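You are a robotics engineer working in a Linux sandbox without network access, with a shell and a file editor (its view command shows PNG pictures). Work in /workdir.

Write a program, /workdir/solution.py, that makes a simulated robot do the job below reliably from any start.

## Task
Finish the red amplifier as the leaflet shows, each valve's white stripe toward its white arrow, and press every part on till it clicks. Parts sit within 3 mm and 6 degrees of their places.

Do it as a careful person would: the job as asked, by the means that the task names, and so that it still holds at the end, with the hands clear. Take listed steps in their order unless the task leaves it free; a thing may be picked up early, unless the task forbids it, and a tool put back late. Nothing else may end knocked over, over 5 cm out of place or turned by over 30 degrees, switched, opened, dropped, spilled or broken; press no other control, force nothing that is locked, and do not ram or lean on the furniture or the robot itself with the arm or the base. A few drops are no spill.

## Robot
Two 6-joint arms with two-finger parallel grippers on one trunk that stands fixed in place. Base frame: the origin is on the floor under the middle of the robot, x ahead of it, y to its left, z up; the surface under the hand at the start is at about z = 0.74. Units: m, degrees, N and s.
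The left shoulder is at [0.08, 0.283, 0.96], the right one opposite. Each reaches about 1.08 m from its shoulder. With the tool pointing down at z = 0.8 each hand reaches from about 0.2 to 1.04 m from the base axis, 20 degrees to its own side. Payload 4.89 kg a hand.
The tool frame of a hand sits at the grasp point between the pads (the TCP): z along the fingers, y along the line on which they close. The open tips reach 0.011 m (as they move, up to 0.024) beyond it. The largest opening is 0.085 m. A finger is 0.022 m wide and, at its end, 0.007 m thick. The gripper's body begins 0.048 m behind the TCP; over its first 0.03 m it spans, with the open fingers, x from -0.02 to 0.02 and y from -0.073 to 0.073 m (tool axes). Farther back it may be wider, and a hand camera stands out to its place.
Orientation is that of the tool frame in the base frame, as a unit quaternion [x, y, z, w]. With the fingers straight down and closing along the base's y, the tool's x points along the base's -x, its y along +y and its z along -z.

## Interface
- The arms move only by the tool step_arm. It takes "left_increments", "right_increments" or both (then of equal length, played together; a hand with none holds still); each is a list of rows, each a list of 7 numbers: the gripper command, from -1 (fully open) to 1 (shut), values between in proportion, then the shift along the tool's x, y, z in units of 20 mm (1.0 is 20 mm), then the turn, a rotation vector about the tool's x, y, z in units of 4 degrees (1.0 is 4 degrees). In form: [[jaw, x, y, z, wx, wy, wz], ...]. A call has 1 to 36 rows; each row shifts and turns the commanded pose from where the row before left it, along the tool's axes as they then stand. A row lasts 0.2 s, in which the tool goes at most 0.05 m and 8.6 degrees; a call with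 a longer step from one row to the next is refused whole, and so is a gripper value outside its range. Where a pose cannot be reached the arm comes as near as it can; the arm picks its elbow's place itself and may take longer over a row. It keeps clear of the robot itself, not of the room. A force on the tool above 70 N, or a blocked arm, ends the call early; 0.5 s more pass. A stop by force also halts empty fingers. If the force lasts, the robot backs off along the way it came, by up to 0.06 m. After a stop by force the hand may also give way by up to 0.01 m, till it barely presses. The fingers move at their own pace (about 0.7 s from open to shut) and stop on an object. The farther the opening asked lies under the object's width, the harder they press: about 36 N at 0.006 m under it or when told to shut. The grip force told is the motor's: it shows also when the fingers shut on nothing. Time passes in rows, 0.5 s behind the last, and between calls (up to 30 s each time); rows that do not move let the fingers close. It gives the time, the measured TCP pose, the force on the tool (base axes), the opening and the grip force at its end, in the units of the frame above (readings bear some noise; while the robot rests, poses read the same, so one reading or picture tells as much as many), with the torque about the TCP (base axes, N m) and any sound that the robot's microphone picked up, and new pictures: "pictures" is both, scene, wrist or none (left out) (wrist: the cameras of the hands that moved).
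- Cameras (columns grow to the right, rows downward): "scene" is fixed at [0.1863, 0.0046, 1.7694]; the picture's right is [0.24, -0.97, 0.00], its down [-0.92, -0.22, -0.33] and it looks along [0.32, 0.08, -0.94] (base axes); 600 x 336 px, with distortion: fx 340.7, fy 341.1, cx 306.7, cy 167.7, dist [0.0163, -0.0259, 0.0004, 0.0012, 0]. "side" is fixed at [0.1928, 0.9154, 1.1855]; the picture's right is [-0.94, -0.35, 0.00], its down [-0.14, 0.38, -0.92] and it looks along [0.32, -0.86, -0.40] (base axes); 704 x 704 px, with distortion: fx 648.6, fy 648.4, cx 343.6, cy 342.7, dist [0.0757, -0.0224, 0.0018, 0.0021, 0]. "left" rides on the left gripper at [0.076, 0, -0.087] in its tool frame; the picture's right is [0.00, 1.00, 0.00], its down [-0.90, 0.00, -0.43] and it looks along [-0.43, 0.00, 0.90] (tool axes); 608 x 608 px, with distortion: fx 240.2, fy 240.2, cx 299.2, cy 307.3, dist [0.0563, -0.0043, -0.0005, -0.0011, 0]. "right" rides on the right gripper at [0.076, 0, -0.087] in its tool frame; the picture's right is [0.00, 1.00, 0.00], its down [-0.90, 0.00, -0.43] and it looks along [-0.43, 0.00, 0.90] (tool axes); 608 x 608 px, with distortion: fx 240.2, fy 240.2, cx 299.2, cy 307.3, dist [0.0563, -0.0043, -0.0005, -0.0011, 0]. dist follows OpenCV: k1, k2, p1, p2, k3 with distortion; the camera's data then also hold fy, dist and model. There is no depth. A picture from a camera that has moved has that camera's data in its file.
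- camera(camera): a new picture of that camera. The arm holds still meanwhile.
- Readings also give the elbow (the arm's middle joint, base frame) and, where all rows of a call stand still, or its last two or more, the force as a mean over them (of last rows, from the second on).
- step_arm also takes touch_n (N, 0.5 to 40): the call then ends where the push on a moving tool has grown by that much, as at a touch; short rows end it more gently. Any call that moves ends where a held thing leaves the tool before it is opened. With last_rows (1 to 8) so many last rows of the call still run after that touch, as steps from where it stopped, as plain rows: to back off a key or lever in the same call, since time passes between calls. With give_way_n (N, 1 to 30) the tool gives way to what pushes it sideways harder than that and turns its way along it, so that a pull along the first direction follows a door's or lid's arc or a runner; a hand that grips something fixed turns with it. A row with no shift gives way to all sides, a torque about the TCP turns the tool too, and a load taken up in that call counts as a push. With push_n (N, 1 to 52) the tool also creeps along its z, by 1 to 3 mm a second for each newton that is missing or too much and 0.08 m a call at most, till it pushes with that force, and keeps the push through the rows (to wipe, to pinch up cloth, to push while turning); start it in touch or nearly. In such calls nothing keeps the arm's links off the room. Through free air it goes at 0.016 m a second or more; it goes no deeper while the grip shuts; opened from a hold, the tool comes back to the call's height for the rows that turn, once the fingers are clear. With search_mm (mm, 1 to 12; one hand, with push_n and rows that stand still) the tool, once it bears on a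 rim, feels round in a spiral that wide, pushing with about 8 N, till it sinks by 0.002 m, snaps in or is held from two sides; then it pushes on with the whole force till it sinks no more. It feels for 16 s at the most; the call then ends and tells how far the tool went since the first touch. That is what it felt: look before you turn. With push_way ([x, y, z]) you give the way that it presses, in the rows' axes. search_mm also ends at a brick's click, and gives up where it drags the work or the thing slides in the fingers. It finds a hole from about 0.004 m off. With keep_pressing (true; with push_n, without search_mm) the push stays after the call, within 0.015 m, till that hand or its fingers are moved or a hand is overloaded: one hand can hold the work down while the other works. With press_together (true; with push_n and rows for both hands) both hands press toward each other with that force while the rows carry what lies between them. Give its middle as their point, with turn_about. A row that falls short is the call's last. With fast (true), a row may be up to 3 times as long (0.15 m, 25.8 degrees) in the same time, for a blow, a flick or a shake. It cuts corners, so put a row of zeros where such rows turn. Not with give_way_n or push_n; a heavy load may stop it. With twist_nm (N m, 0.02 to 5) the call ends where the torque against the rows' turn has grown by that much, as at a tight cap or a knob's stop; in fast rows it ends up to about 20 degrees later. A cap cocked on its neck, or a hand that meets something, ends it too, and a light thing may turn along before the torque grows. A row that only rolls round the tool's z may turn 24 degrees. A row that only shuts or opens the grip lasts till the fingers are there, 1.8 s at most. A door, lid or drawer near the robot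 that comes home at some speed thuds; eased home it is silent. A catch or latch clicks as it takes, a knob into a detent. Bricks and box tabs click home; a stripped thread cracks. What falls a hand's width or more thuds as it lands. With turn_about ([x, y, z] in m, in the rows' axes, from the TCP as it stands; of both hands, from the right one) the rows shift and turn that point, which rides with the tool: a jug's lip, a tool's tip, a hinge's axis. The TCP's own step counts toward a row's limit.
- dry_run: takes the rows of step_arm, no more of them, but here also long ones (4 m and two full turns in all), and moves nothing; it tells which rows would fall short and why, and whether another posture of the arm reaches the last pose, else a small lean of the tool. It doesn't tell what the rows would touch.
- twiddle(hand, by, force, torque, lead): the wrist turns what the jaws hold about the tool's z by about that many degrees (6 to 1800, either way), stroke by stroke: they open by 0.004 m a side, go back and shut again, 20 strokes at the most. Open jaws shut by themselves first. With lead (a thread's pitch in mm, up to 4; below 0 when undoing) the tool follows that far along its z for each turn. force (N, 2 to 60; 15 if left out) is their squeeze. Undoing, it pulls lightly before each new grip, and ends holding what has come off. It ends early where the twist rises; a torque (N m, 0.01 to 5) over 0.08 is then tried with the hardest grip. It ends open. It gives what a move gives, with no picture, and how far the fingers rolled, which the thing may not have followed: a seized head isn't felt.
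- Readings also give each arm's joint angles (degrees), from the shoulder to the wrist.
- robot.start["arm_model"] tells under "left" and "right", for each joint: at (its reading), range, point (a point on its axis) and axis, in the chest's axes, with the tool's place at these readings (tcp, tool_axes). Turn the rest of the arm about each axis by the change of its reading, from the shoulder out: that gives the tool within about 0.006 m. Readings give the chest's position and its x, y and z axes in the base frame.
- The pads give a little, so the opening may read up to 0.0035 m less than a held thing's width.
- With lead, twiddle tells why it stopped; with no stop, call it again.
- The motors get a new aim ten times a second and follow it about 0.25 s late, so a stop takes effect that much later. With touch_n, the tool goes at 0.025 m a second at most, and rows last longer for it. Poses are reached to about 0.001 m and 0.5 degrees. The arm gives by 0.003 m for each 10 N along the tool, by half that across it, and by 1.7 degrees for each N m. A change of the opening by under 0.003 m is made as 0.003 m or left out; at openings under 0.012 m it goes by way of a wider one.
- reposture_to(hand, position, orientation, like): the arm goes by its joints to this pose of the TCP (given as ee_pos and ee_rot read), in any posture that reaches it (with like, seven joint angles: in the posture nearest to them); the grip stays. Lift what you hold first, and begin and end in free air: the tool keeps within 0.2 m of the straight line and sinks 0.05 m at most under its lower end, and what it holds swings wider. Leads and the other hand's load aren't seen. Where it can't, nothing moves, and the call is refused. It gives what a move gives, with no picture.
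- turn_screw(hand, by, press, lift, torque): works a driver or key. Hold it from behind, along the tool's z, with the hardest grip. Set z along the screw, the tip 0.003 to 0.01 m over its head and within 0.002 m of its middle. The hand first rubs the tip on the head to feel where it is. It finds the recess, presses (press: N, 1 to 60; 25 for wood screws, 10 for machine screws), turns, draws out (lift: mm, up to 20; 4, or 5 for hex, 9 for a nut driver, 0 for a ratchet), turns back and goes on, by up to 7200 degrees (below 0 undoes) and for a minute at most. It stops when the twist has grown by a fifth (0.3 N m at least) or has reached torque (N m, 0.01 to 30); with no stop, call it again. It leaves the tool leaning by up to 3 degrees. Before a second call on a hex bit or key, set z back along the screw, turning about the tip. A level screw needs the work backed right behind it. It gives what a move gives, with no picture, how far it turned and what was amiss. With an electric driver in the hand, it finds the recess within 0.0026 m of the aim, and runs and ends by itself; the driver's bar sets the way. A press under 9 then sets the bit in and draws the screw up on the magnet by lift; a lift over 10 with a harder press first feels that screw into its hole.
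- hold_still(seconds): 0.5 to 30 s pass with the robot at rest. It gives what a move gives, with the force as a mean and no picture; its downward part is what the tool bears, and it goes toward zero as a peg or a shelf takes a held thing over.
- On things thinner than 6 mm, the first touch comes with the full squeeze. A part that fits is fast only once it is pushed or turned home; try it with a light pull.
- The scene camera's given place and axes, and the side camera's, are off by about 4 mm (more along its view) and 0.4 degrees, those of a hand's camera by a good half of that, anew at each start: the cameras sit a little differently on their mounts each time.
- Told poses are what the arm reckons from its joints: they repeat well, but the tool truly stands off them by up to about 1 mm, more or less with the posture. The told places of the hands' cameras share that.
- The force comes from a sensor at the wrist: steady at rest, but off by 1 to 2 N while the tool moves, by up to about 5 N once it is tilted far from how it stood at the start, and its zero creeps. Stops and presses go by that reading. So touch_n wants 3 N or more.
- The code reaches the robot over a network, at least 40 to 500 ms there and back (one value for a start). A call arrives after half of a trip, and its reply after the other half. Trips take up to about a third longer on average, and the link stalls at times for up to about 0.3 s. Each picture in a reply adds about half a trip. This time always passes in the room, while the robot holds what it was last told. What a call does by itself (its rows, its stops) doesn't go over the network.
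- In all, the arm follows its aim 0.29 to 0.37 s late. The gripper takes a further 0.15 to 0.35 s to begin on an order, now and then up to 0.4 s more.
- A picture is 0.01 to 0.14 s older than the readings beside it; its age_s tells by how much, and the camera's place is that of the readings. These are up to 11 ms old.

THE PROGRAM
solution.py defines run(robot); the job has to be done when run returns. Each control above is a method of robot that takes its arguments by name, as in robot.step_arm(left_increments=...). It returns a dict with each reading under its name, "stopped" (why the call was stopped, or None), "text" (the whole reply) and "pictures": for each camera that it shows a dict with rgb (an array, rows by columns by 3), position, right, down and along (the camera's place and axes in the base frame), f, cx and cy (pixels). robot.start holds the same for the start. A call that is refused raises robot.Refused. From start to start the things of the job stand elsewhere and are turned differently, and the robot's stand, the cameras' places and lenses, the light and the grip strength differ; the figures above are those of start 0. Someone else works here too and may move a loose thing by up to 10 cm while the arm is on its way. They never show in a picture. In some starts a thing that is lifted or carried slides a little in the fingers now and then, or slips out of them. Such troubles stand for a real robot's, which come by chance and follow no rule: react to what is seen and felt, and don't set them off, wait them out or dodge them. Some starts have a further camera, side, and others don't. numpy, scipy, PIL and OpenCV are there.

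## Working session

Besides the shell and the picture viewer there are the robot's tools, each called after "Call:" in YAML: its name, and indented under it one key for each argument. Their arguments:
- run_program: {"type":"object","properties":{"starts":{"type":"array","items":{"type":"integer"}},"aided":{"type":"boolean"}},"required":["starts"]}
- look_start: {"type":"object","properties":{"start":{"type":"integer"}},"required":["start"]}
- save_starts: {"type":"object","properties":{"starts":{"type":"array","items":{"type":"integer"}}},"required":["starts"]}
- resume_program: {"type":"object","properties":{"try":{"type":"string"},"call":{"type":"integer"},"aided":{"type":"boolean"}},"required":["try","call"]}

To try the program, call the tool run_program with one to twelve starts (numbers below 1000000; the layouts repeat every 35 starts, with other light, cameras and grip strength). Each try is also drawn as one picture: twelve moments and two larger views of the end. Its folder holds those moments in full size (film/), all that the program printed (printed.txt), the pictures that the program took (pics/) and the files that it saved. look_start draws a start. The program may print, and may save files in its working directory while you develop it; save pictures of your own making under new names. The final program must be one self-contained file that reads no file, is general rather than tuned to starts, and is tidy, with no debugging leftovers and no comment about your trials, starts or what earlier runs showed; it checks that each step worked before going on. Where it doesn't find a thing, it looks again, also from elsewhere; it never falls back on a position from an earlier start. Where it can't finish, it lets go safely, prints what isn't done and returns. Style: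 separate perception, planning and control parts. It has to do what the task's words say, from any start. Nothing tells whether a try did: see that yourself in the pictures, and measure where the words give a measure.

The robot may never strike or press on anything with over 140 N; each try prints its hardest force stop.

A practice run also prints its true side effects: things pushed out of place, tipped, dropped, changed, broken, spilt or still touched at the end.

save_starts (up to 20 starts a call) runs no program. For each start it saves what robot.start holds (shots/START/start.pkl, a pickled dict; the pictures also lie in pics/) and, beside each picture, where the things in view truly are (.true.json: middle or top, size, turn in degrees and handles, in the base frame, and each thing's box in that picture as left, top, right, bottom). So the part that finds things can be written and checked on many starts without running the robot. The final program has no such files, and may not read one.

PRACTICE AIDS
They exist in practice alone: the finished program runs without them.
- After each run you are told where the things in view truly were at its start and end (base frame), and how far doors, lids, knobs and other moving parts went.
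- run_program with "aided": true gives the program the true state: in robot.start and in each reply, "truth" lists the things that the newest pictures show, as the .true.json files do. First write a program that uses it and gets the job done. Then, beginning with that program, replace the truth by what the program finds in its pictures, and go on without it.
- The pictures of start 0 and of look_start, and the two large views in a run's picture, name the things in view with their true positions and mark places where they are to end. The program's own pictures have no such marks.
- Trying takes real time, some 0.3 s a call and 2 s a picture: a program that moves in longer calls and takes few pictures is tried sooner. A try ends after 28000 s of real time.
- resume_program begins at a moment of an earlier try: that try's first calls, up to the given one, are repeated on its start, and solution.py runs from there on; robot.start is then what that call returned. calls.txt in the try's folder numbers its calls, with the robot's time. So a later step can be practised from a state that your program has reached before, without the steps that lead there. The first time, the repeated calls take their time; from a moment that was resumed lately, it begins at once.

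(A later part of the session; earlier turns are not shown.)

```bash
cd /workdir/dev; cat src/10_shapes.py src/12_parts.py src/20_view.py
```

```text
# ---------------------------------------------------------------------------------------------
# Shapes of the things. Their figures are given in mm, in each thing's own frame.
# A sample is a row: point, tangent, and the way along z that it must face to be seen (or zero).
# ---------------------------------------------------------------------------------------------

def line(a, b, n):
    a, b = np.array(a, float), np.array(b, float)
    return [[*(a + (b - a) * (i + 0.5) / n) * MM, *unit(b - a), 0] for i in range(n)]


def polygon(corners, z, n):
    return [s for a, b in zip(corners, [*corners[1:], corners[0]]) for s in line((*a, z), (*b, z), n)]


def rectangle(x0, x1, y0, y1, z, n):
    return polygon([(x0, y0), (x1, y0), (x1, y1), (x0, y1)], z, n)


def arc(centre, radius, n, span=(0, 360), facing=0):
    angles = span[0] + (np.arange(n) + 0.5) / n * (span[1] - span[0])
    return [[*(centre + radius * direction(a)) * MM, *direction(a + 90), facing] for a in angles]


def spots(xs, ys, zs, facing=0):
    return [[*np.multiply(point, MM), 0, 0, 0, facing] for point in product(xs, ys, zs)]


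class Shape:
    """What a thing looks like and what room it takes.

    A cue is (layer of the picture, weight seen side-on, weight seen along z, samples). A fixture is made of
    boxes (x0, x1, y0, y1, z0, z1). A round part has a radius and a length; its z runs from foot to head.
    """

    def __init__(self, name, cues, boxes=(), radius=0.0, length=0.0):
        self.name, self.radius, self.length = name, radius * MM, length * MM
        self.boxes = np.reshape(boxes, (-1, 3, 2)) * MM
        self.cues = {}
        for layer, side_on, end_on, samples in cues:
            rows = [[*sample, side_on / len(samples), end_on / len(samples)] for sample in samples]
            self.cues[layer] = np.float32([*self.cues.get(layer, []), *rows])


def fixture(name, edges, colours, boxes):
    return Shape(name, [(layer, weight, weight, samples) for layer, weight, samples in [("edge", 1.1, edges), *colours]],
                 boxes)


DECK, RIM = 43, 55.5
SOCKET_X, SOCKET_Y, CONTROL_Y = (-64, 0, 64), 7, -51

AMPLIFIER = fixture(
    "amplifier",
    rectangle(-105, 105, -90, 90, DECK, 20)
    + [s for x, y in product((-97, 97), (-82, 82)) for s in arc((x, y, 44.6), 2.5, 8)]
    + [s for x in SOCKET_X for s in polygon([(x, -10.3), (x - 4, -18.9), (x + 4, -18.9)], 43.3, 3)]
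    + [s for x in SOCKET_X for s in arc((x, SOCKET_Y, RIM), 13.1, 16)]
    + [s for x in SOCKET_X[:2] for s in arc((x, CONTROL_Y, 45.8), 6.35, 6, span=(-30, 330))]
    + arc((64, CONTROL_Y, 45.7), 8.7, 16),
    [("red", 1.0, spots((-92, -32, 32, 92), (-62, -25, 25), [DECK])),
     ("red", -0.5, spots((-60, -20, 20, 60), (60, 72), [88]))],
    [(-105, 105, -90, 90, 0, DECK), (-78, 78, 48, 88, 0, 88), (-77, 77, -6, 20, 0, RIM), (-72, 72, -58, -44, 0, 57)])


def board(name, x, y, z, edges, colours=(), boxes=()):
    around = spots((-x - 12, x + 12), (-70, 0, 70), [z]) + spots((-40, 0, 40), (-y - 12, y + 12), [z])
    return fixture(name, rectangle(-x, x, -y, y, z, 16) + edges,
                   [("wood", 0.7, spots(np.linspace(8 - x, x - 8, 4), np.linspace(8 - y, y - 8, 5), [z])),
                    ("wood", -0.7, around), *colours], [(-x, x, -y, y, 0, z), *boxes])


VALVE_BOARD = board("valve board", 70, 105, 14, [s for y in (-70, 0, 70) for s in arc((-35, y, 14), 7, 6)])
KNOB_BOARD = board("knob board", 60, 100, 10, rectangle(-20, 20, 50, 90, 42, 5),
                   [("gold", 0.25, spots((-3, 3), (67, 73), [55]))], [(-20, 20, 50, 90, 0, 42)])


def leaflet():
    """A card that leans back by 30 degrees. Its origin lies under its lowest middle picture."""
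    lean = turn([1, 0, 0], 60)

    def on_card(samples):
        return [[*(lean @ s[:3] - [0, 0.02, 0]), *(lean @ s[3:6]), 0] for s in samples]

    return fixture("leaflet", on_card(rectangle(-210, 210, 3, 305, 0, 16) + rectangle(96, 175.5, 14, 82, 0, 5)),
                   [("red", 1, on_card(spots((-150, -125, -15, 10, 120, 145), (28, 115, 203), [0]))),
                    ("red", -1, on_card(spots((-195, -70, 75, 195), (28, 115, 203), [0])))],
                   [(-210, 210, z * 0.577 - 21, 175, 0, z + 19) for z in range(0, 265, 19)])


LEAFLET = leaflet()


# A round part is drawn as seen from its +x side.

def flanks(radius, z0, z1, n, taper=0.0):
    return [s for side in (-1, 1) for s in line((0, side * radius, z0), (0, side * (radius - taper), z1), n)]


def near_arcs(radius, zs, n):
    return [s for z in zs for s in arc((0, 0, z), radius, n, (-75, 75))]


def far_arc(radius, z, n):
    return arc((0, 0, z), radius, n, (90, 270), np.sign(z))


def valve(name, length):
    h = length / 2
    plate = np.linspace(22 - h, h - 19, 4)
    return Shape(name, [
        ("edge", 0.22, 0.25, flanks(10.5, 8 - h, h - 8, 8)),
        ("edge", 0.54, 0.28, flanks(10.3, h - 7.5, h - 3, 2, 2.5) + flanks(7.8, h - 3, h, 2, 5.5)),
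        ("edge", 0.19, 0.24, near_arcs(10, [h - 7.5], 6)),
        ("edge", 0.10, 0.43, far_arc(10.3, h - 7.5, 6)),
        ("edge", 0.18, 0.13, flanks(6.3, 19 - h, h - 16, 4)),
        ("edge", 0.26, 0.08, flanks(5.8, 1 - h, 17 - h, 3)),
        ("edge", 0.07, -0.04, flanks(2, 1 - h, 17 - h, 3)),
        ("edge", 0.35, 0.33, near_arcs(10, [7 - h], 6)),
        ("edge", 0.16, 0.09, near_arcs(6, [-h], 4)),
        ("edge", 0.39, 0.17, near_arcs(9.3, [19 - h], 4)),
        ("edge", -0.10, 0.07, near_arcs(9, plate, 2)),
        ("edge", -0.16, -0.13, flanks(10.5, h + 3, h + 16, 2) + flanks(6, h + 5, h + 16, 2)),
        ("edge", -0.18, -0.13, flanks(10.5, -h - 16, -h - 3, 2) + flanks(6, -h - 16, -h - 3, 2)),
        ("bright line", 0.27, 0.06, near_arcs(9.3, [18 - h], 6)),
        ("bright line", 0.16, 0.13, near_arcs(9.3, [h - 15], 6)),
        ("bright line", 0.22, 0.05, flanks(5.5, 1 - h, 17 - h, 3) + flanks(2, 1 - h, 17 - h, 3)),
        ("edge", 0.06, 0.05, flanks(3.5, 19 - h, h - 8, 4)),
        ("dark line", -0.02, -0.03, line((0, 0, h), (0, 0, h + 3.5), 2)),
        ("dark line", 0.02, 0.00, flanks(3.5, 1 - h, 17 - h, 3)),
        ("dark", 0.12, 0.08, spots([3], (-4, 0, 4), plate)),
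        ("dark", 0.15, 0.27, spots([2], (-5, 0, 5), (h - 6, h - 3))),
        ("dark", -0.14, -0.08, spots([0], (-3, 3), (4 - h, 9 - h, 14 - h))),
        ("dark", -0.02, -0.10, spots([0], (-17, 17), plate)),
        ("dark", -0.23, -0.08, spots([0], (-4, 4), (h + 10, -h - 7))),
        ("white", 0.21, -0.01, spots([9], (-6, -2, 2, 6), np.linspace(22 - h, h - 8, 3))),
        ("white", -0.18, -0.13, spots([0], (-17, 17), plate) + spots([0], (-4, 4), (h + 10, -h - 7))),
        ("busy", 0.21, 0.18, spots([0], (-4, 4), (4 - h, 12 - h))),
        ("busy", 0.19, 0.18, spots([0], (-4, 4), (h - 12, h - 4))),
        ("busy", 0.15, 0.09, spots([0], (-4, 4), plate)),
        ("busy", -0.12, -0.07, spots([0], (-20, 20), plate) + spots([0], (-4, 4), (h + 13, -h - 10))),
        ("tinted", -0.18, -0.01, spots([0], (-3, 3), plate)),
        ("tinted", -0.02, -0.11, spots([0], (-3, 3), (h - 7, h - 3))),
        ("seen", -0.53, -0.42, spots([0], [0], (-h, -h / 3, h / 3, h))),
    ], radius=10.5, length=length)


def shield(name, length):
    h = length / 2
    plain = np.linspace(17 - h, h - 14, 4)
    return Shape(name, [
        ("edge", 0.43, 0.33, flanks(16, -h, h, 10)),
        ("edge", 0.50, 0.33, near_arcs(16, [h], 8)),
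        ("edge", 0.09, 0.16, far_arc(16, h, 8)),
        ("edge", 0.40, 0.27, near_arcs(16, [-h], 8)),
        ("edge", 0.07, 0.10, far_arc(16, -h, 8)),
        ("edge", 0.18, 0.24, arc((0, 0, h), 5.5, 6, facing=1)),
        ("edge", -0.25, -0.04, near_arcs(16, plain, 3)),
        ("edge", 0.28, 0.06, line((15, -5, 14 - h), (15, -5, h - 11), 3) + line((15, 5, 14 - h), (15, 5, h - 11), 3)),
        ("edge", -0.30, -0.17, flanks(16, h + 3, h + 16, 2) + flanks(16, -h - 16, -h - 3, 2)),
        ("dark line", 0.45, 0.20, near_arcs(16, [12.5 - h], 6)),
        ("dark line", 0.42, 0.23, near_arcs(16, (h - 6.2, h - 9.3), 6)),
        ("dark line", -0.46, -0.14, near_arcs(16, (5 - h, 8 - h), 4)),
        ("dark line", -0.29, -0.07, near_arcs(16, [h - 14], 6)),
        ("bright line", 0.02, -0.01, near_arcs(16, [h - 7.7], 6)),
        ("pale", 0.18, 0.06, spots([15], (-6, 0, 6), np.linspace(4 - h, h - 3, 4))),
        ("tinted", -0.11, 0.02, spots([15], (-6, 0, 6), np.linspace(4 - h, h - 3, 4))),
        ("dark", 0.11, 0.16, spots((-2, 2), [0], [h], 1)),
        ("dark", 0.11, 0.18, spots((-7, 7), (-7, 7), [-h], -1)),
        ("dark", -0.20, -0.15, spots((-7, 7), (-7, 7), [h], 1)),
        ("busy", 0.14, 0.07, spots([15], (-5, 5), (h - 8, 12 - h))),
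        ("busy", 0.06, 0.03, spots([0], (-25, 25), plain)),
        ("seen", -0.62, -0.44, spots([0], (-14, 14), (-h, 0, h))),
    ], radius=16, length=length)


def knob(name, radius, colour):
    inner = (-0.45 * radius, 0.45 * radius)
    return Shape(name, [
        ("edge", 0.44, 0.40, flanks(radius, -9, 9, 5)),
        ("edge", 0.54, 0.49, near_arcs(radius, [9], 10)),
        ("edge", 0.46, 0.60, far_arc(radius, 9, 10)),
        ("edge", 0.44, 0.40, near_arcs(radius, [-9], 10)),
        ("edge", 0.14, 0.18, far_arc(radius, -9, 10)),
        ("edge", 0.13, 0.11, arc((0, 0, -9), 4, 8, facing=-1)),
        ("edge", -0.07, -0.14, arc((0, 0, 9), 4, 8, facing=1)),
        (colour, 0.23, 0.20, spots(inner, inner, [7])),
        (colour, -0.04, -0.08, spots([0.8 * radius], inner, (-4, 4))),
        ("tinted", -0.13, -0.15, spots(inner, inner, [7])),
        ("busy", -0.17, -0.35, spots((-3, 3), (-3, 3), [9], 1)),
        ("busy", 0.00, 0.02, spots((-3, 3), (-3, 3), [-9], -1)),
        ("seen", -0.47, -0.51, spots((-radius, radius), (-radius, radius), [0])),
    ], radius=radius, length=18)


SHORT_VALVE, TALL_VALVE = valve("short valve", 49), valve("tall valve", 71)
SHORT_SHIELD, TALL_SHIELD = shield("short shield", 50), shield("tall shield", 72)
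VOLUME_KNOB, TONE_KNOB = knob("volume knob", 17, "pale"), knob("tone knob", 12, "dark")
JACK = Shape("jack adapter", [
    ("edge", 0.8, 0.8, flanks(6.3, 4, 27, 6) + near_arcs(6.3, [27], 10) + far_arc(6.3, 27, 10)),
    ("edge", 0.3, 0.0, flanks(3.2, -24, 2, 5) + near_arcs(6.3, [4], 4)),
    ("edge", -0.2, 0.0, flanks(6.3, -12, 1, 3) + flanks(6.3, 30, 40, 3)),
    ("edge", 0.1, 0.1, arc((0, 0, 27), 1.8, 6, facing=1)),
    ("gold", 0.5, 0.5, spots([3], (-3, 3), (8, 14, 20))),
    ("gold", -0.3, -0.3, spots([0], (-11, 11), (8, 20))),
    ("seen", -0.3, -0.3, spots([0], [0], (4, 27))),
], radius=6.3, length=54)
VALVES, SHIELDS, KNOBS = (SHORT_VALVE, TALL_VALVE), (SHORT_SHIELD, TALL_SHIELD), (VOLUME_KNOB, TONE_KNOB)
KIT = [SHORT_VALVE, TALL_VALVE, TALL_VALVE, SHORT_SHIELD, TALL_SHIELD, TALL_SHIELD, VOLUME_KNOB, TONE_KNOB, JACK]

# ---------------------------------------------------------------------------------------------
# Perception
# ---------------------------------------------------------------------------------------------

CLEAR_ROWS = 338    # a hand camera sees past the open fingers down to this row
LINES = ("edge", "dark line", "bright line")
COLOURS = ("red", "wood", "tinted", "pale", "dark", "white", "brown", "gold")


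class View:
    """One undistorted, white-balanced picture with its camera's pose and its edge and colour maps."""

    def __init__(self, picture, mount=np.zeros(6), rows=CLEAR_ROWS):
        self.lens = np.array([[picture["f"], 0, picture["cx"]],
                              [0, picture.get("fy", picture["f"]), picture["cy"]], [0, 0, 1]])
        axes = np.array([picture["right"], picture["down"], picture["along"]], float).T
        self.told = np.array(picture["position"], float), Rotation.from_matrix(axes).as_matrix()
        self.set_mount(mount)
        rgb = np.ascontiguousarray(picture["rgb"])
        dist = np.array(picture.get("dist", np.zeros(5)), float)
        maps = cv2.initUndistortRectifyMap(self.lens, dist, None, self.lens, (rgb.shape[1], rows), cv2.CV_32FC1)
        self.rgb = self.balance(cv2.remap(rgb.astype(np.float32), *maps, cv2.INTER_CUBIC).clip(0, 255))
        inside = cv2.remap(np.ones(rgb.shape[:2], np.float32), *maps, cv2.INTER_LINEAR) > 0.999
        self.valid = cv2.erode(np.float32(inside), np.ones((7, 7)), borderValue=0)
        self.layers = {}

    def set_mount(self, mount):
        """Correct the told pose by a shift (m) and a turn (rad) in the camera's own axes."""
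        eye, axes = self.told
        self.eye = eye + axes @ mount[:3]
        self.axes = axes @ Rotation.from_rotvec(mount[3:]).as_matrix()
        self.matrix = self.lens @ self.axes.T

    @staticmethod
    def balance(rgb):
        """Scale the channels so that the commonest pale colour, the table's, is a middle grey."""
        small = cv2.resize(rgb, None, fx=0.25, fy=0.25, interpolation=cv2.INTER_AREA).reshape(-1, 3) + 1
        tint = np.log(small[:, ::2] / small[:, 1:2])
        pale = (small[:, 1] > 50) & (small.max(1) < 240)
        centre = np.zeros(2)
        for radius in (0.25, 0.15, 0.08, 0.05):
            near = pale & (np.linalg.norm(tint - centre, axis=1) < radius)
            if near.sum() < 50:
                return rgb
            centre = np.median(tint[near], axis=0)
        gain = 150 / np.clip(np.percentile(small[near, 1], 70), 80, 200)
        even = rgb * np.float32(gain * np.exp([-centre[0], 0, -centre[1]]))
        glare = np.clip((rgb - 235) / 15, 0, 1)
        return even + glare * (even.max(-1, keepdims=True) - even)

    def without(self, things):
        """This view with the parts of the picture that show the given things blanked out."""
        rows, columns = np.mgrid[1.5:self.valid.shape[0]:4, 1.5:self.valid.shape[1]:4]
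        points = self.cast(columns + 1j * rows, TABLE + MM)
        back, free = unit(self.eye - points), np.ones(rows.shape, bool)
        for _ in range(8):
            gap = clearance(points, things)
            free &= gap > 3 * MM
            points += back * np.clip(gap, 8 * MM, 0.04)[..., None]
        return self.masked(cv2.resize(np.float32(free), self.valid.shape[::-1]) > 0.5)

    def masked(self, keep):
        view = copy(self)
        view.valid, view.layers = self.valid * keep, {"slope": self.layer("slope")}
        return view

    def of_hand(self, tool, fingers):
        """This view in a gripper's tool frame. A finger that stands in front gives no marks, and takes none away."""
        view = copy(self)
        view.told = tool.local(self.eye), tool.rotation.T @ self.axes
        view.set_mount(np.zeros(6))
        keep = np.ones(self.valid.shape, np.uint8)
        for corners in fingers:
            if unit(view.eye)[1] * np.sign(corners[0, 1]) > 0.3:
                pixels = view.project(corners)
                cv2.fillConvexPoly(keep, cv2.convexHull(np.int32([pixels.real + 0.5, pixels.imag + 0.5]).T), 0)
        view = view.masked(keep)
        view.layers["seen"] = self.valid
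        return view

    def project(self, points):
        """Pixels of points, as complex numbers: column + 1j * row."""
        q = (points - self.eye) @ self.matrix.T
        depth = np.maximum(q[..., 2], 1e-3)
        return (q[..., 0] + 1j * q[..., 1]) / depth

    def cast(self, pixels, height):
        """Where the rays through pixels meet the level plane at a height."""
        ray = np.stack([pixels.real, pixels.imag, np.ones(np.shape(pixels))], -1) @ np.linalg.inv(self.matrix).T
        return self.eye + ray * ((height - self.eye[2]) / np.minimum(ray[..., 2], -1e-3))[..., None]

    def read(self, layer, pixels):
        """A layer's values at pixels; zero outside the picture."""
        image = self.layer(layer)
        flat = np.ravel(pixels).astype(np.complex64)
        grid = np.resize(flat, (flat.size // 1024 + 1, 1024)).view(np.float32).reshape(-1, 1024, 2)
        values = cv2.remap(image, grid, None, cv2.INTER_LINEAR)
        return values.reshape(-1, *image.shape[2:])[:flat.size].reshape(np.shape(pixels) + image.shape[2:])

    def layer(self, name):
        if name not in self.layers:
            kind, *arguments = name if isinstance(name, tuple) else (name,)
            image = self.colour(kind) if kind in COLOURS else getattr(self, "make_" + kind.replace(" ", "_"))(*arguments)
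            self.layers[name] = np.float32(image * (self.valid[..., None] if image.ndim == 3 else self.valid))
        return self.layers[name]

    def make_seen(self):
        return self.valid

    def make_clear(self):
        return self.valid

    def make_light(self):
        return self.rgb.min(-1)

    def make_slope(self):
        """Gradient of lightness and of two tints, in units of the picture's grain: 3 x (dx, dy)."""
        r, g, b = np.log(self.rgb + 25).transpose(2, 0, 1)
        slopes = []
        for channel, blur, floor in (((r + 2 * g + b) / 4, 0.7, 0.012), (r - g, 1.1, 0.012), (g - b, 1.1, 0.012)):
            smooth = cv2.GaussianBlur(channel, (0, 0), blur)
            dx, dy = cv2.Scharr(smooth, -1, 1, 0) / 32, cv2.Scharr(smooth, -1, 0, 1) / 32
            grain = np.median(np.hypot(dx, dy)[self.valid > 0])
            slopes += [d / np.hypot(floor, 2.5 * grain) for d in (dx, dy)]
        return np.dstack(slopes)

    def make_edge(self):
        """Thinned edges as vectors of doubled angle, of length 0 (faint) to 1 (plain)."""
        slope = self.layer("slope")
        doubled = ((slope[..., 0::2] + 1j * slope[..., 1::2]) ** 2).sum(-1)
        size = np.abs(doubled) + 1e-6
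        across = np.sqrt(doubled / size)
        columns, rows = np.meshgrid(*(np.arange(n, dtype=np.float32) for n in size.shape[::-1]))
        beside = [cv2.remap(size, columns + k * across.real, rows + k * across.imag, cv2.INTER_LINEAR)
                  for k in (-1.5, 1.5)]
        crest = np.clip(2 * (size - np.maximum(*beside)) / size + 0.5, 0, 1)
        sharp = np.maximum(size - np.minimum(*beside), 0)
        edge = doubled / size * crest * sharp / (sharp + 1)
        return np.dstack([edge.real, edge.imag])

    def make_dark_line(self, sign=1):
        """Thin dark lines, in the same form as the edges."""
        dx, dy = sign * self.layer("slope")[..., :2].transpose(2, 0, 1)
        xx, yy, xy = (cv2.Scharr(d, -1, *order) / 32 for d, order in ((dx, (1, 0)), (dy, (0, 1)), (dx, (0, 1))))
        doubled = xx - yy + 2j * xy
        depth = np.maximum(np.minimum(np.abs(doubled), xx + yy) - 0.5 * np.hypot(dx, dy), 0) ** 2
        lines = doubled / (np.abs(doubled) + 1e-6) * depth / (depth + 0.5)
        return np.dstack([lines.real, lines.imag])

    def make_bright_line(self):
        return self.make_dark_line(-1)

    def make_blurred(self, kind, blur):
        marks = cv2.GaussianBlur(self.layer(kind), (0, 0), blur) * np.hypot(1, 1.5 * blur)
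        return marks / np.maximum(np.linalg.norm(marks, axis=-1, keepdims=True), 1)

    def make_busy(self):
        return cv2.GaussianBlur(np.linalg.norm(self.layer(("blurred", "edge", 1.0)), axis=-1) ** 2, (0, 0), 2)

    def colour(self, name):
        """How well each pixel has the colour of that name, from 0 to 1."""
        r, g, b = np.log(cv2.GaussianBlur(self.rgb, (0, 0), 0.8) + 10).transpose(2, 0, 1)

        def above(value, low, high):
            return np.clip((value - low) / (high - low), 0, 1)

        tinted = above(np.hypot(r - g, g - b), 0.1, 0.22)
        return {"red": lambda: above(r - g, 0.1, 0.3) * above(r - g - 2 * np.abs(g - b), 0, 0.15),
                "wood": lambda: above(g - b, 0.09, 0.18) * above(r - g, -0.1, -0.04) * above(g - b - r + g, -0.1, 0),
                "white": lambda: (1 - tinted) * above(g - cv2.blur(g, (41, 41)), 0.1, 0.35),
                "brown": lambda: above(r - b, 0.1, 0.25) * above(-r, -4.9, -4.7) * above(g - b, 0, 0.05),
                "gold": lambda: above(g - b - np.abs(r - g) / 2, 0.35, 0.6),
                "tinted": lambda: tinted,
                "pale": lambda: (1 - tinted) * above(g, 4.2, 4.6),
                "dark": lambda: above(-np.maximum(r, g), -4.9, -4.3)}[name]()
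```

```bash
cd /workdir/dev; cat src/22_match.py src/24_parts.py src/28_bench.py
```

```text
@dataclass(eq=False)
class Thing(Placed):
    """A shape at a place. For a round part only the z axis of the rotation counts."""
    shape: Shape
    centre: np.ndarray
    rotation: np.ndarray
    score: float = 0.0

    def distance(self, points):
        """Signed distance of points from the thing's solid body."""
        p = self.local(points)
        if self.shape.radius:
            return box_distance(np.stack([np.hypot(p[..., 0], p[..., 1]) - self.shape.radius,
                                          np.abs(p[..., 2]) - self.shape.length / 2], -1))
        return np.min([box_distance(np.maximum(box[:, 0] - p, p - box[:, 1])) for box in self.shape.boxes], axis=0)


class Patch:
    """An area of a level grid, as a solid that stands `height` over the table."""

    def __init__(self, grid, area, height):
        self.corner, self.step, self.top = grid[0, 0, :2], grid[1, 0, 0] - grid[0, 0, 0], TABLE + height
        self.gap = np.where(area, 0.5 - distance_transform_edt(area), distance_transform_edt(~area) - 0.5) * self.step
        self.gap += not area.any()

    def distance(self, points):
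        cells = np.moveaxis((points[..., :2] - self.corner) / self.step, -1, 0)
        gap = map_coordinates(self.gap, cells.reshape(2, -1), order=1, mode="nearest").reshape(cells.shape[1:])
        return box_distance(np.stack([gap, points[..., 2] - self.top], -1))


def box_distance(excess):
    return np.linalg.norm(np.maximum(excess, 0), axis=-1) + np.minimum(excess.max(-1), 0)


def clearance(points, things):
    return np.min([np.full(np.shape(points)[:-1], 1.0)] + [thing.distance(points) for thing in things], axis=0)


BLURS = np.array([0.6, 1.0, 1.6, 2.5, 4.0, 6.0])


def match(shape, views, centres, rotations, slack, stride=1):
    """How well the views bear out each of a stack of poses, with marks allowed to be `slack` off."""
    total, sight = np.zeros(len(centres)), np.zeros(len(centres))
    for view in views:
        index = np.flatnonzero(view.read("seen", view.project(centres)) + (not shape.radius))
        for chunk in np.array_split(index, len(index) // 4000 + 1) if len(index) else []:
            score, trust = match_view(shape, view, centres[chunk], rotations[chunk], slack, stride)
            total[chunk] += trust * score
            sight[chunk] += trust
    return total / (sight + (0.6 if shape.radius else 0.3))


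def match_view(shape, view, centres, rotations, slack, stride):
    """Scores of poses in one view, and the trust that this view deserves for each."""
    offset = view.eye - centres
    distance = np.linalg.norm(offset, axis=1)
    axes = frame(rotations[:, :, 2], offset + 1e-6) if shape.radius else rotations
    matrix, origin = np.float32(view.matrix @ axes), np.float32(-offset @ view.matrix.T)
    eye = np.float32(np.einsum("ni,nij->nj", offset, axes))
    blur = BLURS[np.argmin(np.abs(np.log(BLURS * np.median(distance) / (slack * view.lens[0, 0]))))]

    def pixels_of(points):
        x, y, z = (matrix[:, k] @ np.float32(points.T) + origin[:, k, None] for k in range(3))
        return (x + 1j * y) / np.maximum(z, 1e-3)

    sight = np.float32(unit(eye))
    scores = seen = 0
    for layer, samples in shape.cues.items():
        every = stride if len(samples) > 8 * stride else 1
        points, tangents, facing, weights = np.split(samples[every // 2::every], [3, 6, 7], axis=1)
        pixels = pixels_of(points)
        if layer in LINES:
            x, y, z = (matrix[:, k] @ tangents.T for k in range(3))
            along = (x + 1j * y - pixels * z) ** 2
            marks = view.read(("blurred", layer, blur), pixels)
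            values = -(marks[..., 0] * along.real + marks[..., 1] * along.imag) / (np.abs(along) + 1e-9)
            values *= np.sqrt(np.maximum(1 - (sight @ tangents.T) ** 2, 0))
        else:
            values = view.read(layer, pixels)
        scores += every * (values * (eye[:, 2:] * facing.T >= points[:, 2] * facing.T)) @ weights
        if layer == "edge":
            seen = view.read("seen", pixels).mean(1)
    end_on = sight[:, 2] ** 2
    trust = np.maximum(2.5 * seen - 1.5, 0) if shape.radius else seen    # a part counts only where most of it shows
    return (scores[:, 0] * (1 - end_on) + scores[:, 1] * end_on) / np.maximum(seen, 0.1), trust ** 2 / distance


def score_of(thing, views, slack=MM):
    return match(thing.shape, views, thing.centre[None], thing.rotation[None], slack)[0]


def refine(things, views, spread, sway, rounds=12, slack=None, free=False):
    """Improve poses of one shape by a narrowing random search.

    They shift by about `spread` and turn by about `sway`: on the level, or if `free` in every way.
    """
    shape, count, tries = things[0].shape, len(things), 60 if free else 30
    centres, rotations = np.array([t.centre for t in things]), np.array([t.rotation for t in things])
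    random = np.random.default_rng(0)
    for scale in np.geomspace(1, 0.12, rounds):
        shift, twist = random.normal(size=(2, count, tries, 3)) * scale
        shift[:, 0] = twist[:, 0] = 0
        if not free:
            shift[..., 2] = twist[..., :2] = 0
        tried = centres[:, None] + shift * spread
        turned = Rotation.from_rotvec(twist.reshape(-1, 3) * sway, degrees=True).as_matrix()
        turned = turned.reshape(count, tries, 3, 3) @ rotations[:, None]
        scores = match(shape, views, tried.reshape(-1, 3), turned.reshape(-1, 3, 3),
                       max(spread * scale * 0.8, slack or 0.5 * MM)).reshape(count, tries)
        best = np.arange(count), scores.argmax(1)
        centres, rotations = tried[best], turned[best]
    return [Thing(shape, c, r, s) for c, r, s in zip(centres, rotations, scores[best])]


def best_apart(scores, centres, count, gap):
    """Indices of the best few poses that lie at least `gap` from each other."""
    scores, chosen = np.array(scores, float), []
    while len(chosen) < count and np.isfinite(scores).any():
        chosen.append(int(scores.argmax()))
        scores[np.linalg.norm(centres - centres[chosen[-1]], axis=-1) < gap] = -np.inf
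    return chosen


def level_grid(step, height, middle=(0.6, 0.0), half=(0.45, 0.75)):
    xs, ys = (np.arange(m - h, m + h, step) for m, h in zip(middle, half))
    return np.stack([*np.meshgrid(xs, ys, indexing="ij"), np.full((len(xs), len(ys)), height)], -1)


def top_map(views, layer, grid):
    """A layer's mean over the views, as it lies on a level grid."""
    pixels = [view.project(grid) for view in views]
    seen = sum(view.read("seen", p) for view, p in zip(views, pixels))
    return sum(view.read(layer, p) for view, p in zip(views, pixels)) / np.maximum(seen, 0.5)


def find_floor(views):
    """The area beyond the table: the table is the rectangle with the most pale top and the least brown floor in it."""
    step = 5 * MM
    grid = level_grid(step, TABLE)
    floorlike = top_map(views, "brown", grid) - 0.4 * top_map(views, "pale", grid) - 0.1 * top_map(views, "seen", grid)

    def outside(bearing):
        depths = [np.int32((2 + grid @ direction(bearing + 90 * side)) / step + 0.5) for side in range(4)]
        cuts = np.array([depth < np.median(depth[floorlike < -0.3]) - 0.1 / step for depth in depths])
        for side in [0, 1, 2, 3] * 2:
            cuts[side] = False
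            gains = np.cumsum(np.bincount(depths[side].ravel(), (floorlike * ~cuts.any(0)).ravel()))
            cuts[side] = (depths[side] <= gains.argmax()) & (gains.max() > 100)
        return cuts.any(0)

    return Patch(grid, max(map(outside, range(90)), key=lambda area: floorlike[area].sum()), 0)


def find_clutter(views):
    """Other work that stands on the table, from views in which all known things are blanked out."""
    grid = level_grid(6 * MM, TABLE)
    area = np.uint8(top_map(views, "tinted", grid + 0.01 * UP) > 0.5)
    for operation, size in ((cv2.MORPH_OPEN, 3), (cv2.MORPH_CLOSE, 7), (cv2.MORPH_OPEN, 11)):
        area = cv2.morphologyEx(area, operation, np.ones((size, size)))
    return Patch(grid, area > 0, 0.04)


def find_litter(views):
    """Wherever the table is not bare."""
    grid = level_grid(6 * MM, TABLE)
    marks = top_map(views, "busy", grid) + top_map(views, "tinted", grid) + 1 - top_map(views, "seen", grid)
    return Patch(grid, cv2.blur(marks, (3, 3)) > 0.15, 0.01)


def find_fixture(shape, views, floor, colour, height, size, known=()):
    """The best pose of an upright thing, sought around the free squares that have most of its colour."""
    step = 0.012
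    grid = level_grid(step, TABLE)
    share = top_map(views, colour, grid + height * UP) * (clearance(grid, known) > 0.02)
    share *= floor.distance(grid) > 0
    share, grid = cv2.blur(share, (round(size / step) | 1,) * 2).ravel(), grid.reshape(-1, 3)
    peaks = grid[best_apart(share, grid, 6 if known else 2, size)]
    places = grid[np.linalg.norm(grid[:, None] - peaks, axis=-1).min(1) < 0.045]
    yaws = turn(UP, np.arange(0, 360, 10.0))
    centres, rotations = np.repeat(places, len(yaws), 0), np.tile(yaws, (len(places), 1, 1))

    def oddness(centre, rotation):    # the kit stands around the amplifier, and the leaflet faces it
        away = centre - known[0].centre if known else np.zeros(3)
        faces_away = (shape is LEAFLET) * (dot(away, rotation[..., 1]) < 0)
        return 3 * np.maximum(np.linalg.norm(away, axis=-1) - 0.36, 0) + faces_away

    scores = match(shape, views, centres, rotations, 8 * MM, 3) - oddness(centres, rotations)
    seeds = best_apart(scores, np.hstack([centres, 0.1 * rotations[:, :, 0]]), 10, 0.03)
    found = refine([Thing(shape, centres[i], rotations[i]) for i in seeds], views, 7 * MM, 4, slack=2 * MM)
    found += [replace(turned, score=score_of(turned, views, 2 * MM)) for turned in (thing.rolled(180.0) for thing in found)]
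    return max(found, key=lambda thing: thing.score - oddness(thing.centre, thing.rotation))


def snap_to_edges(view, points, tangents, reach):
    """For edge samples: the nearest like edge within `reach` pixels, the normal and the edge's strength."""
    pixels = view.project(points)
    normal = 1j * (view.project(points + 1e-4 * tangents) - pixels)
    normal /= np.abs(normal) + 1e-12
    steps = np.arange(-reach - 0.5, reach + 0.6, 0.5)
    slope = view.read("slope", pixels[:, None] + steps * normal[:, None])
    along = (slope[..., 0::2] + 1j * slope[..., 1::2]) / normal[:, None, None]
    size = np.sqrt(np.maximum(np.sum(along.real ** 2 - along.imag ** 2, -1), 0))
    before, middle, after = size[:, :-2], size[:, 1:-1], size[:, 2:]
    strength = middle / (middle + 2) * (middle > before) * (middle >= after)
    pick = np.arange(len(points)), np.argmax(strength * np.exp(-0.5 * (steps[1:-1] / reach) ** 2), 1)
    vertex = 0.25 * (before - after)[pick] / np.minimum((before - 2 * middle + after)[pick], -1e-6)
    found = pixels + (steps[1:-1][pick[1]] + vertex.clip(-0.5, 0.5)) * normal
    return found, normal, strength[pick] * view.read("seen", pixels)


def fit_amplifier(amplifier, views, calibrate=False):
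    """Fit the amplifier's pose to its edges; if asked, also the camera's seat on its mount."""
    points, tangents = np.split(AMPLIFIER.cues["edge"][:, :6], 2, axis=1)
    scale = np.array([MM, MM, 2 * MM] + [np.radians(0.1)] * 3)

    def posed(x):
        if calibrate:
            for view in views:
                view.set_mount(x[3:] * scale)
        return Thing(AMPLIFIER, amplifier.centre + [x[0] * MM, x[1] * MM, 0], turn(UP, x[2]) @ amplifier.rotation)

    x = np.zeros(9 if calibrate else 3)
    guesses = [refine([amplifier], [view] if calibrate else views, 4 * MM, 1)[0] for view in views[:None if calibrate else 1]]
    for reach in (3, 2.5, 2, 1.5, 1.5):
        snaps = [snap_to_edges(view, guess.at(points), tangents @ guess.rotation.T, reach)
                 for view, guess in zip(views, guesses * len(views))]

        def misfit(x):
            placed = posed(x).at(points)
            gaps = np.concatenate([((view.project(placed) - found) / normal).real * strength
                                   for view, (found, normal, strength) in zip(views, snaps)])
            return np.append(gaps / (1 + (gaps / (0.25 * reach)) ** 2) ** 0.35, 0.2 * x[3:])

        x = least_squares(misfit, x, max_nfev=20).x
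        guesses = [posed(x)]
    thing = posed(x)
    thing.score = score_of(thing, views)
    return thing, x[3:] * scale[:len(x) - 3]


def resting_height(shape, centres, axes, boards):
    """How high the centres of round parts lie when they are lowered onto the table and the boards."""
    h, r = shape.length / 2, shape.radius
    skin = [[*(r * direction(a))[:2], z] for a in (0, 45, -45, 90, -90, 180) for z in np.linspace(-h, h, 5)]
    offsets = np.array(skin) @ frame(axes, ASKEW * MM - UP).transpose(0, 2, 1)
    floor = np.full(offsets.shape[:2], TABLE)
    for thing in boards:
        _, x, _, y, _, top = thing.shape.boxes[0].ravel()
        p = np.abs(thing.local(centres[:, None] + offsets))
        floor[(p[..., 0] < x) & (p[..., 1] < y)] = TABLE + top
    return np.max(floor - offsets[..., 2], axis=1)


def stances(shape, places, boards):
    """The poses in which a round part may rest over the places: lying or propped, upright, and tilted."""
    around = np.arange(0, 360, 45.0 if shape in KNOBS else 15.0)
    ways = [(around, (90, 74, 106) if shape in SHIELDS else [90]), ([0], [0])] + [(around, [30])] * (shape in KNOBS)
    for bearings, leans in ways:
        centres = np.repeat(places, len(bearings), 0)
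        axes = np.array([direction(np.tile(bearings, len(places)), lean) for lean in leans])
        heights = np.array([resting_height(shape, centres, leaning, boards) for leaning in axes])
        centres[:, 2] = heights.min(0)
        if leans == [0]:
            centres[:, 2] = upright_height(shape, centres[:, 2] - shape.length / 2)
        yield centres, frame(axes[heights.argmin(0), np.arange(len(centres))], ASKEW)


def upright_height(shape, ground):
    """How high an upright part's centre is over ground of a height: valves and the jack stand in holes."""
    if shape is JACK:
        return ground * 0 + TABLE + 39 * MM
    return ground + shape.length / 2 - 7 * MM * (shape in VALVES) * (ground > TABLE + MM)


def part_candidates(shape, views, places, boards, count=12):
    """Likely poses of a round part whose middle lies over one of the places."""
    found = []
    for centres, rotations in stances(shape, places, boards):
        scores = match(shape, views, centres, rotations, 2.5 * MM, 2)
        seeds = best_apart(scores, np.hstack([centres, 0.03 * rotations[:, :, 2]]), count, 0.016)
        found += refine([Thing(shape, centres[i], rotations[i]) for i in seeds], views, 2.5 * MM, 7, 5, 1.5 * MM, free=True)
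    found.sort(key=lambda part: -part.score)
    return polish(found[:count] + [flipped(part) for part in found[:count // 2] if abs(part.axis[2]) < 0.7], views)


def flipped(part):
    return replace(part, rotation=part.rotation * [1, -1, -1])


def polish(parts, views):
    return refine(parts, views, 1.5 * MM, 3 if parts[0].shape.length > 0.03 else 7, 8, 0.9 * MM, free=True)


def at_rest(part, views, boards):
    """The part laid level or stood upright on the table or a board, if the views allow that."""
    grounds = TABLE + np.array([0] + [board.shape.boxes[0, 2, 1] for board in boards if board.distance(part.centre) < 0.045])
    if abs(part.axis[2]) < 0.2:
        axis, heights = unit(part.axis * [1, 1, 0]), grounds + part.shape.radius
    elif abs(part.axis[2]) > 0.96:
        axis, heights = UP * np.sign(part.axis[2]), upright_height(part.shape, grounds)
    else:
        return part
    seeds = [Thing(part.shape, np.append(part.centre[:2], height), frame(axis, ASKEW)) for height in heights]
    rested = max(refine(seeds, views, 1.2 * MM, 2, 8, 0.9 * MM), key=lambda seed: seed.score)
    return replace(rested, score=max(rested.score, part.score)) if rested.score > 0.75 * part.score else part


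def overlap(a, b):
    """Whether two round parts would have to share room."""
    core = a.at(np.linspace(-1, 1, 7)[:, None] * UP * max(a.shape.length / 2 - a.shape.radius * 0.7, 0))
    return b.distance(core).min() < 0.5 * a.shape.radius


def choose_parts(candidates, wanted):
    """The best set of candidates, at most one for each wanted shape, of which no two overlap."""
    candidates = sorted(candidates, key=lambda part: -part.score)
    clash = [[a is b or overlap(a, b) or overlap(b, a) for b in candidates] for a in candidates]
    beams = [(0.0, ())]
    for shape in wanted:
        beams += [(total + part.score * (part.shape.length + 0.2), chosen + (i,)) for total, chosen in beams
                  for i, part in enumerate(candidates) if part.shape is shape and not any(clash[i][j] for j in chosen)]
        beams = sorted({(round(total, 9), tuple(sorted(chosen))) for total, chosen in beams}, reverse=True)[:300]
    return [candidates[i] for i in beams[0][1]]


def busy_places(views, middle, half, solid):
    """Places on the table near `middle` where the views show edges and no solid thing stands."""
    grid = level_grid(5 * MM, TABLE + 0.02, middle[:2], (half, half))
    busy = cv2.blur(np.maximum(top_map(views, "busy", grid), top_map(views, "busy", grid + 0.02 * UP)), (5, 5))
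    return grid[(busy > 0.08) & (clearance(grid, solid) > 6 * MM)
                & (np.linalg.norm((grid - middle)[..., :2], axis=-1) < half)]


class Bench:
    """What is known of the table and the things on it."""

    def __init__(self):
        self.amplifier = self.leaflet = self.valve_board = self.knob_board = None
        self.floor = self.clutter = self.litter = None
        self.fitted = []          # parts that are home, in the amplifier's frame
        self.missing = list(KIT)
        self.candidates = []      # guesses at loose parts
        self.parts = []           # the guesses that fit together best
        self.laid = None          # the part that a hand last put down

    def map(self, views):
        """Find the fixtures in views of the whole table; tell whether all of them show plainly."""
        self.floor = floor = find_floor(views)
        self.amplifier = amplifier = find_fixture(AMPLIFIER, views, floor, "red", 0.043, 0.17)
        self.leaflet = find_fixture(LEAFLET, views, floor, "red", 0.035, 0.05, [amplifier])
        self.knob_board = find_fixture(KNOB_BOARD, views, floor, "wood", 0.012, 0.11, [amplifier])
        self.valve_board = find_fixture(VALVE_BOARD, views, floor, "wood", 0.012, 0.13, [amplifier, self.knob_board])
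        known = [amplifier, self.leaflet, self.knob_board, self.valve_board]
        self.clutter = find_clutter([view.without(known + [floor]) for view in views])
        self.litter = find_litter(views)
        self.keep([])
        return min(thing.score for thing in known) > 0.7

    @property
    def boards(self):
        return [self.valve_board, self.knob_board]

    @property
    def home(self):
        return [self.amplifier @ part for part in self.fitted]

    @property
    def fixtures(self):
        return [self.amplifier, self.leaflet, self.clutter, *self.boards, *self.home]

    @property
    def things(self):
        return self.fixtures + self.parts

    def keep(self, candidates):
        self.candidates = candidates
        self.parts = choose_parts(candidates, self.missing)

    def forget(self, part):
        self.keep([other for other in self.candidates if not overlap(other, part) and not overlap(part, other)])

    def find_parts(self, views, shape, middle, half, count, on_deck=False):
        """Look within `half` of a place for the loose parts that come with a shape."""
        beyond = copy(self.floor)
        beyond.gap = beyond.gap + 0.02    # a part may overhang the table's edge
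        solid = [self.leaflet, self.clutter, beyond, *self.home] + [self.amplifier] * (not on_deck)
        views = [view.without(solid) for view in views]
        places, grounds = busy_places(views, middle, half, solid), self.boards + [self.amplifier] * on_deck
        shapes = [other for other in dict.fromkeys(self.missing) if board_of(other) is board_of(shape)]
        found = [part for other in shapes for part in part_candidates(other, views, places, grounds, count)] if len(places) else []
        for part in found:
            if part.shape in KNOBS and self.laid and overlap(part, self.laid) and dot(part.axis, self.laid.axis) < -0.7:
                part.rotation = flipped(part).rotation    # a knob's ends were told apart in the hand
        self.keep([part for part in found if part.score > 0.1] + [
            part for part in self.candidates
            if part.shape not in shapes or np.linalg.norm((part.centre - middle)[:2]) > half])
        return views, grounds

    def free_spots(self, near):
        """Places on the bare table for a part, the roomiest and nearest first."""
        grid = level_grid(0.015, TABLE, (0.52, 0), (0.26, 0.5)).reshape(-1, 3)
        space = np.minimum(clearance(grid, self.things + [self.floor, self.litter]), 0.07)
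        space += 0.2 * np.minimum(clearance(grid, [self.amplifier, self.leaflet, self.floor]), 0.13)
        merit = space - 0.04 * np.linalg.norm(grid - near, axis=1)
        return grid[best_apart(merit, grid, 25, 0.03)]


def board_of(shape):
    return VALVE_BOARD if shape in VALVES + SHIELDS else KNOB_BOARD
```

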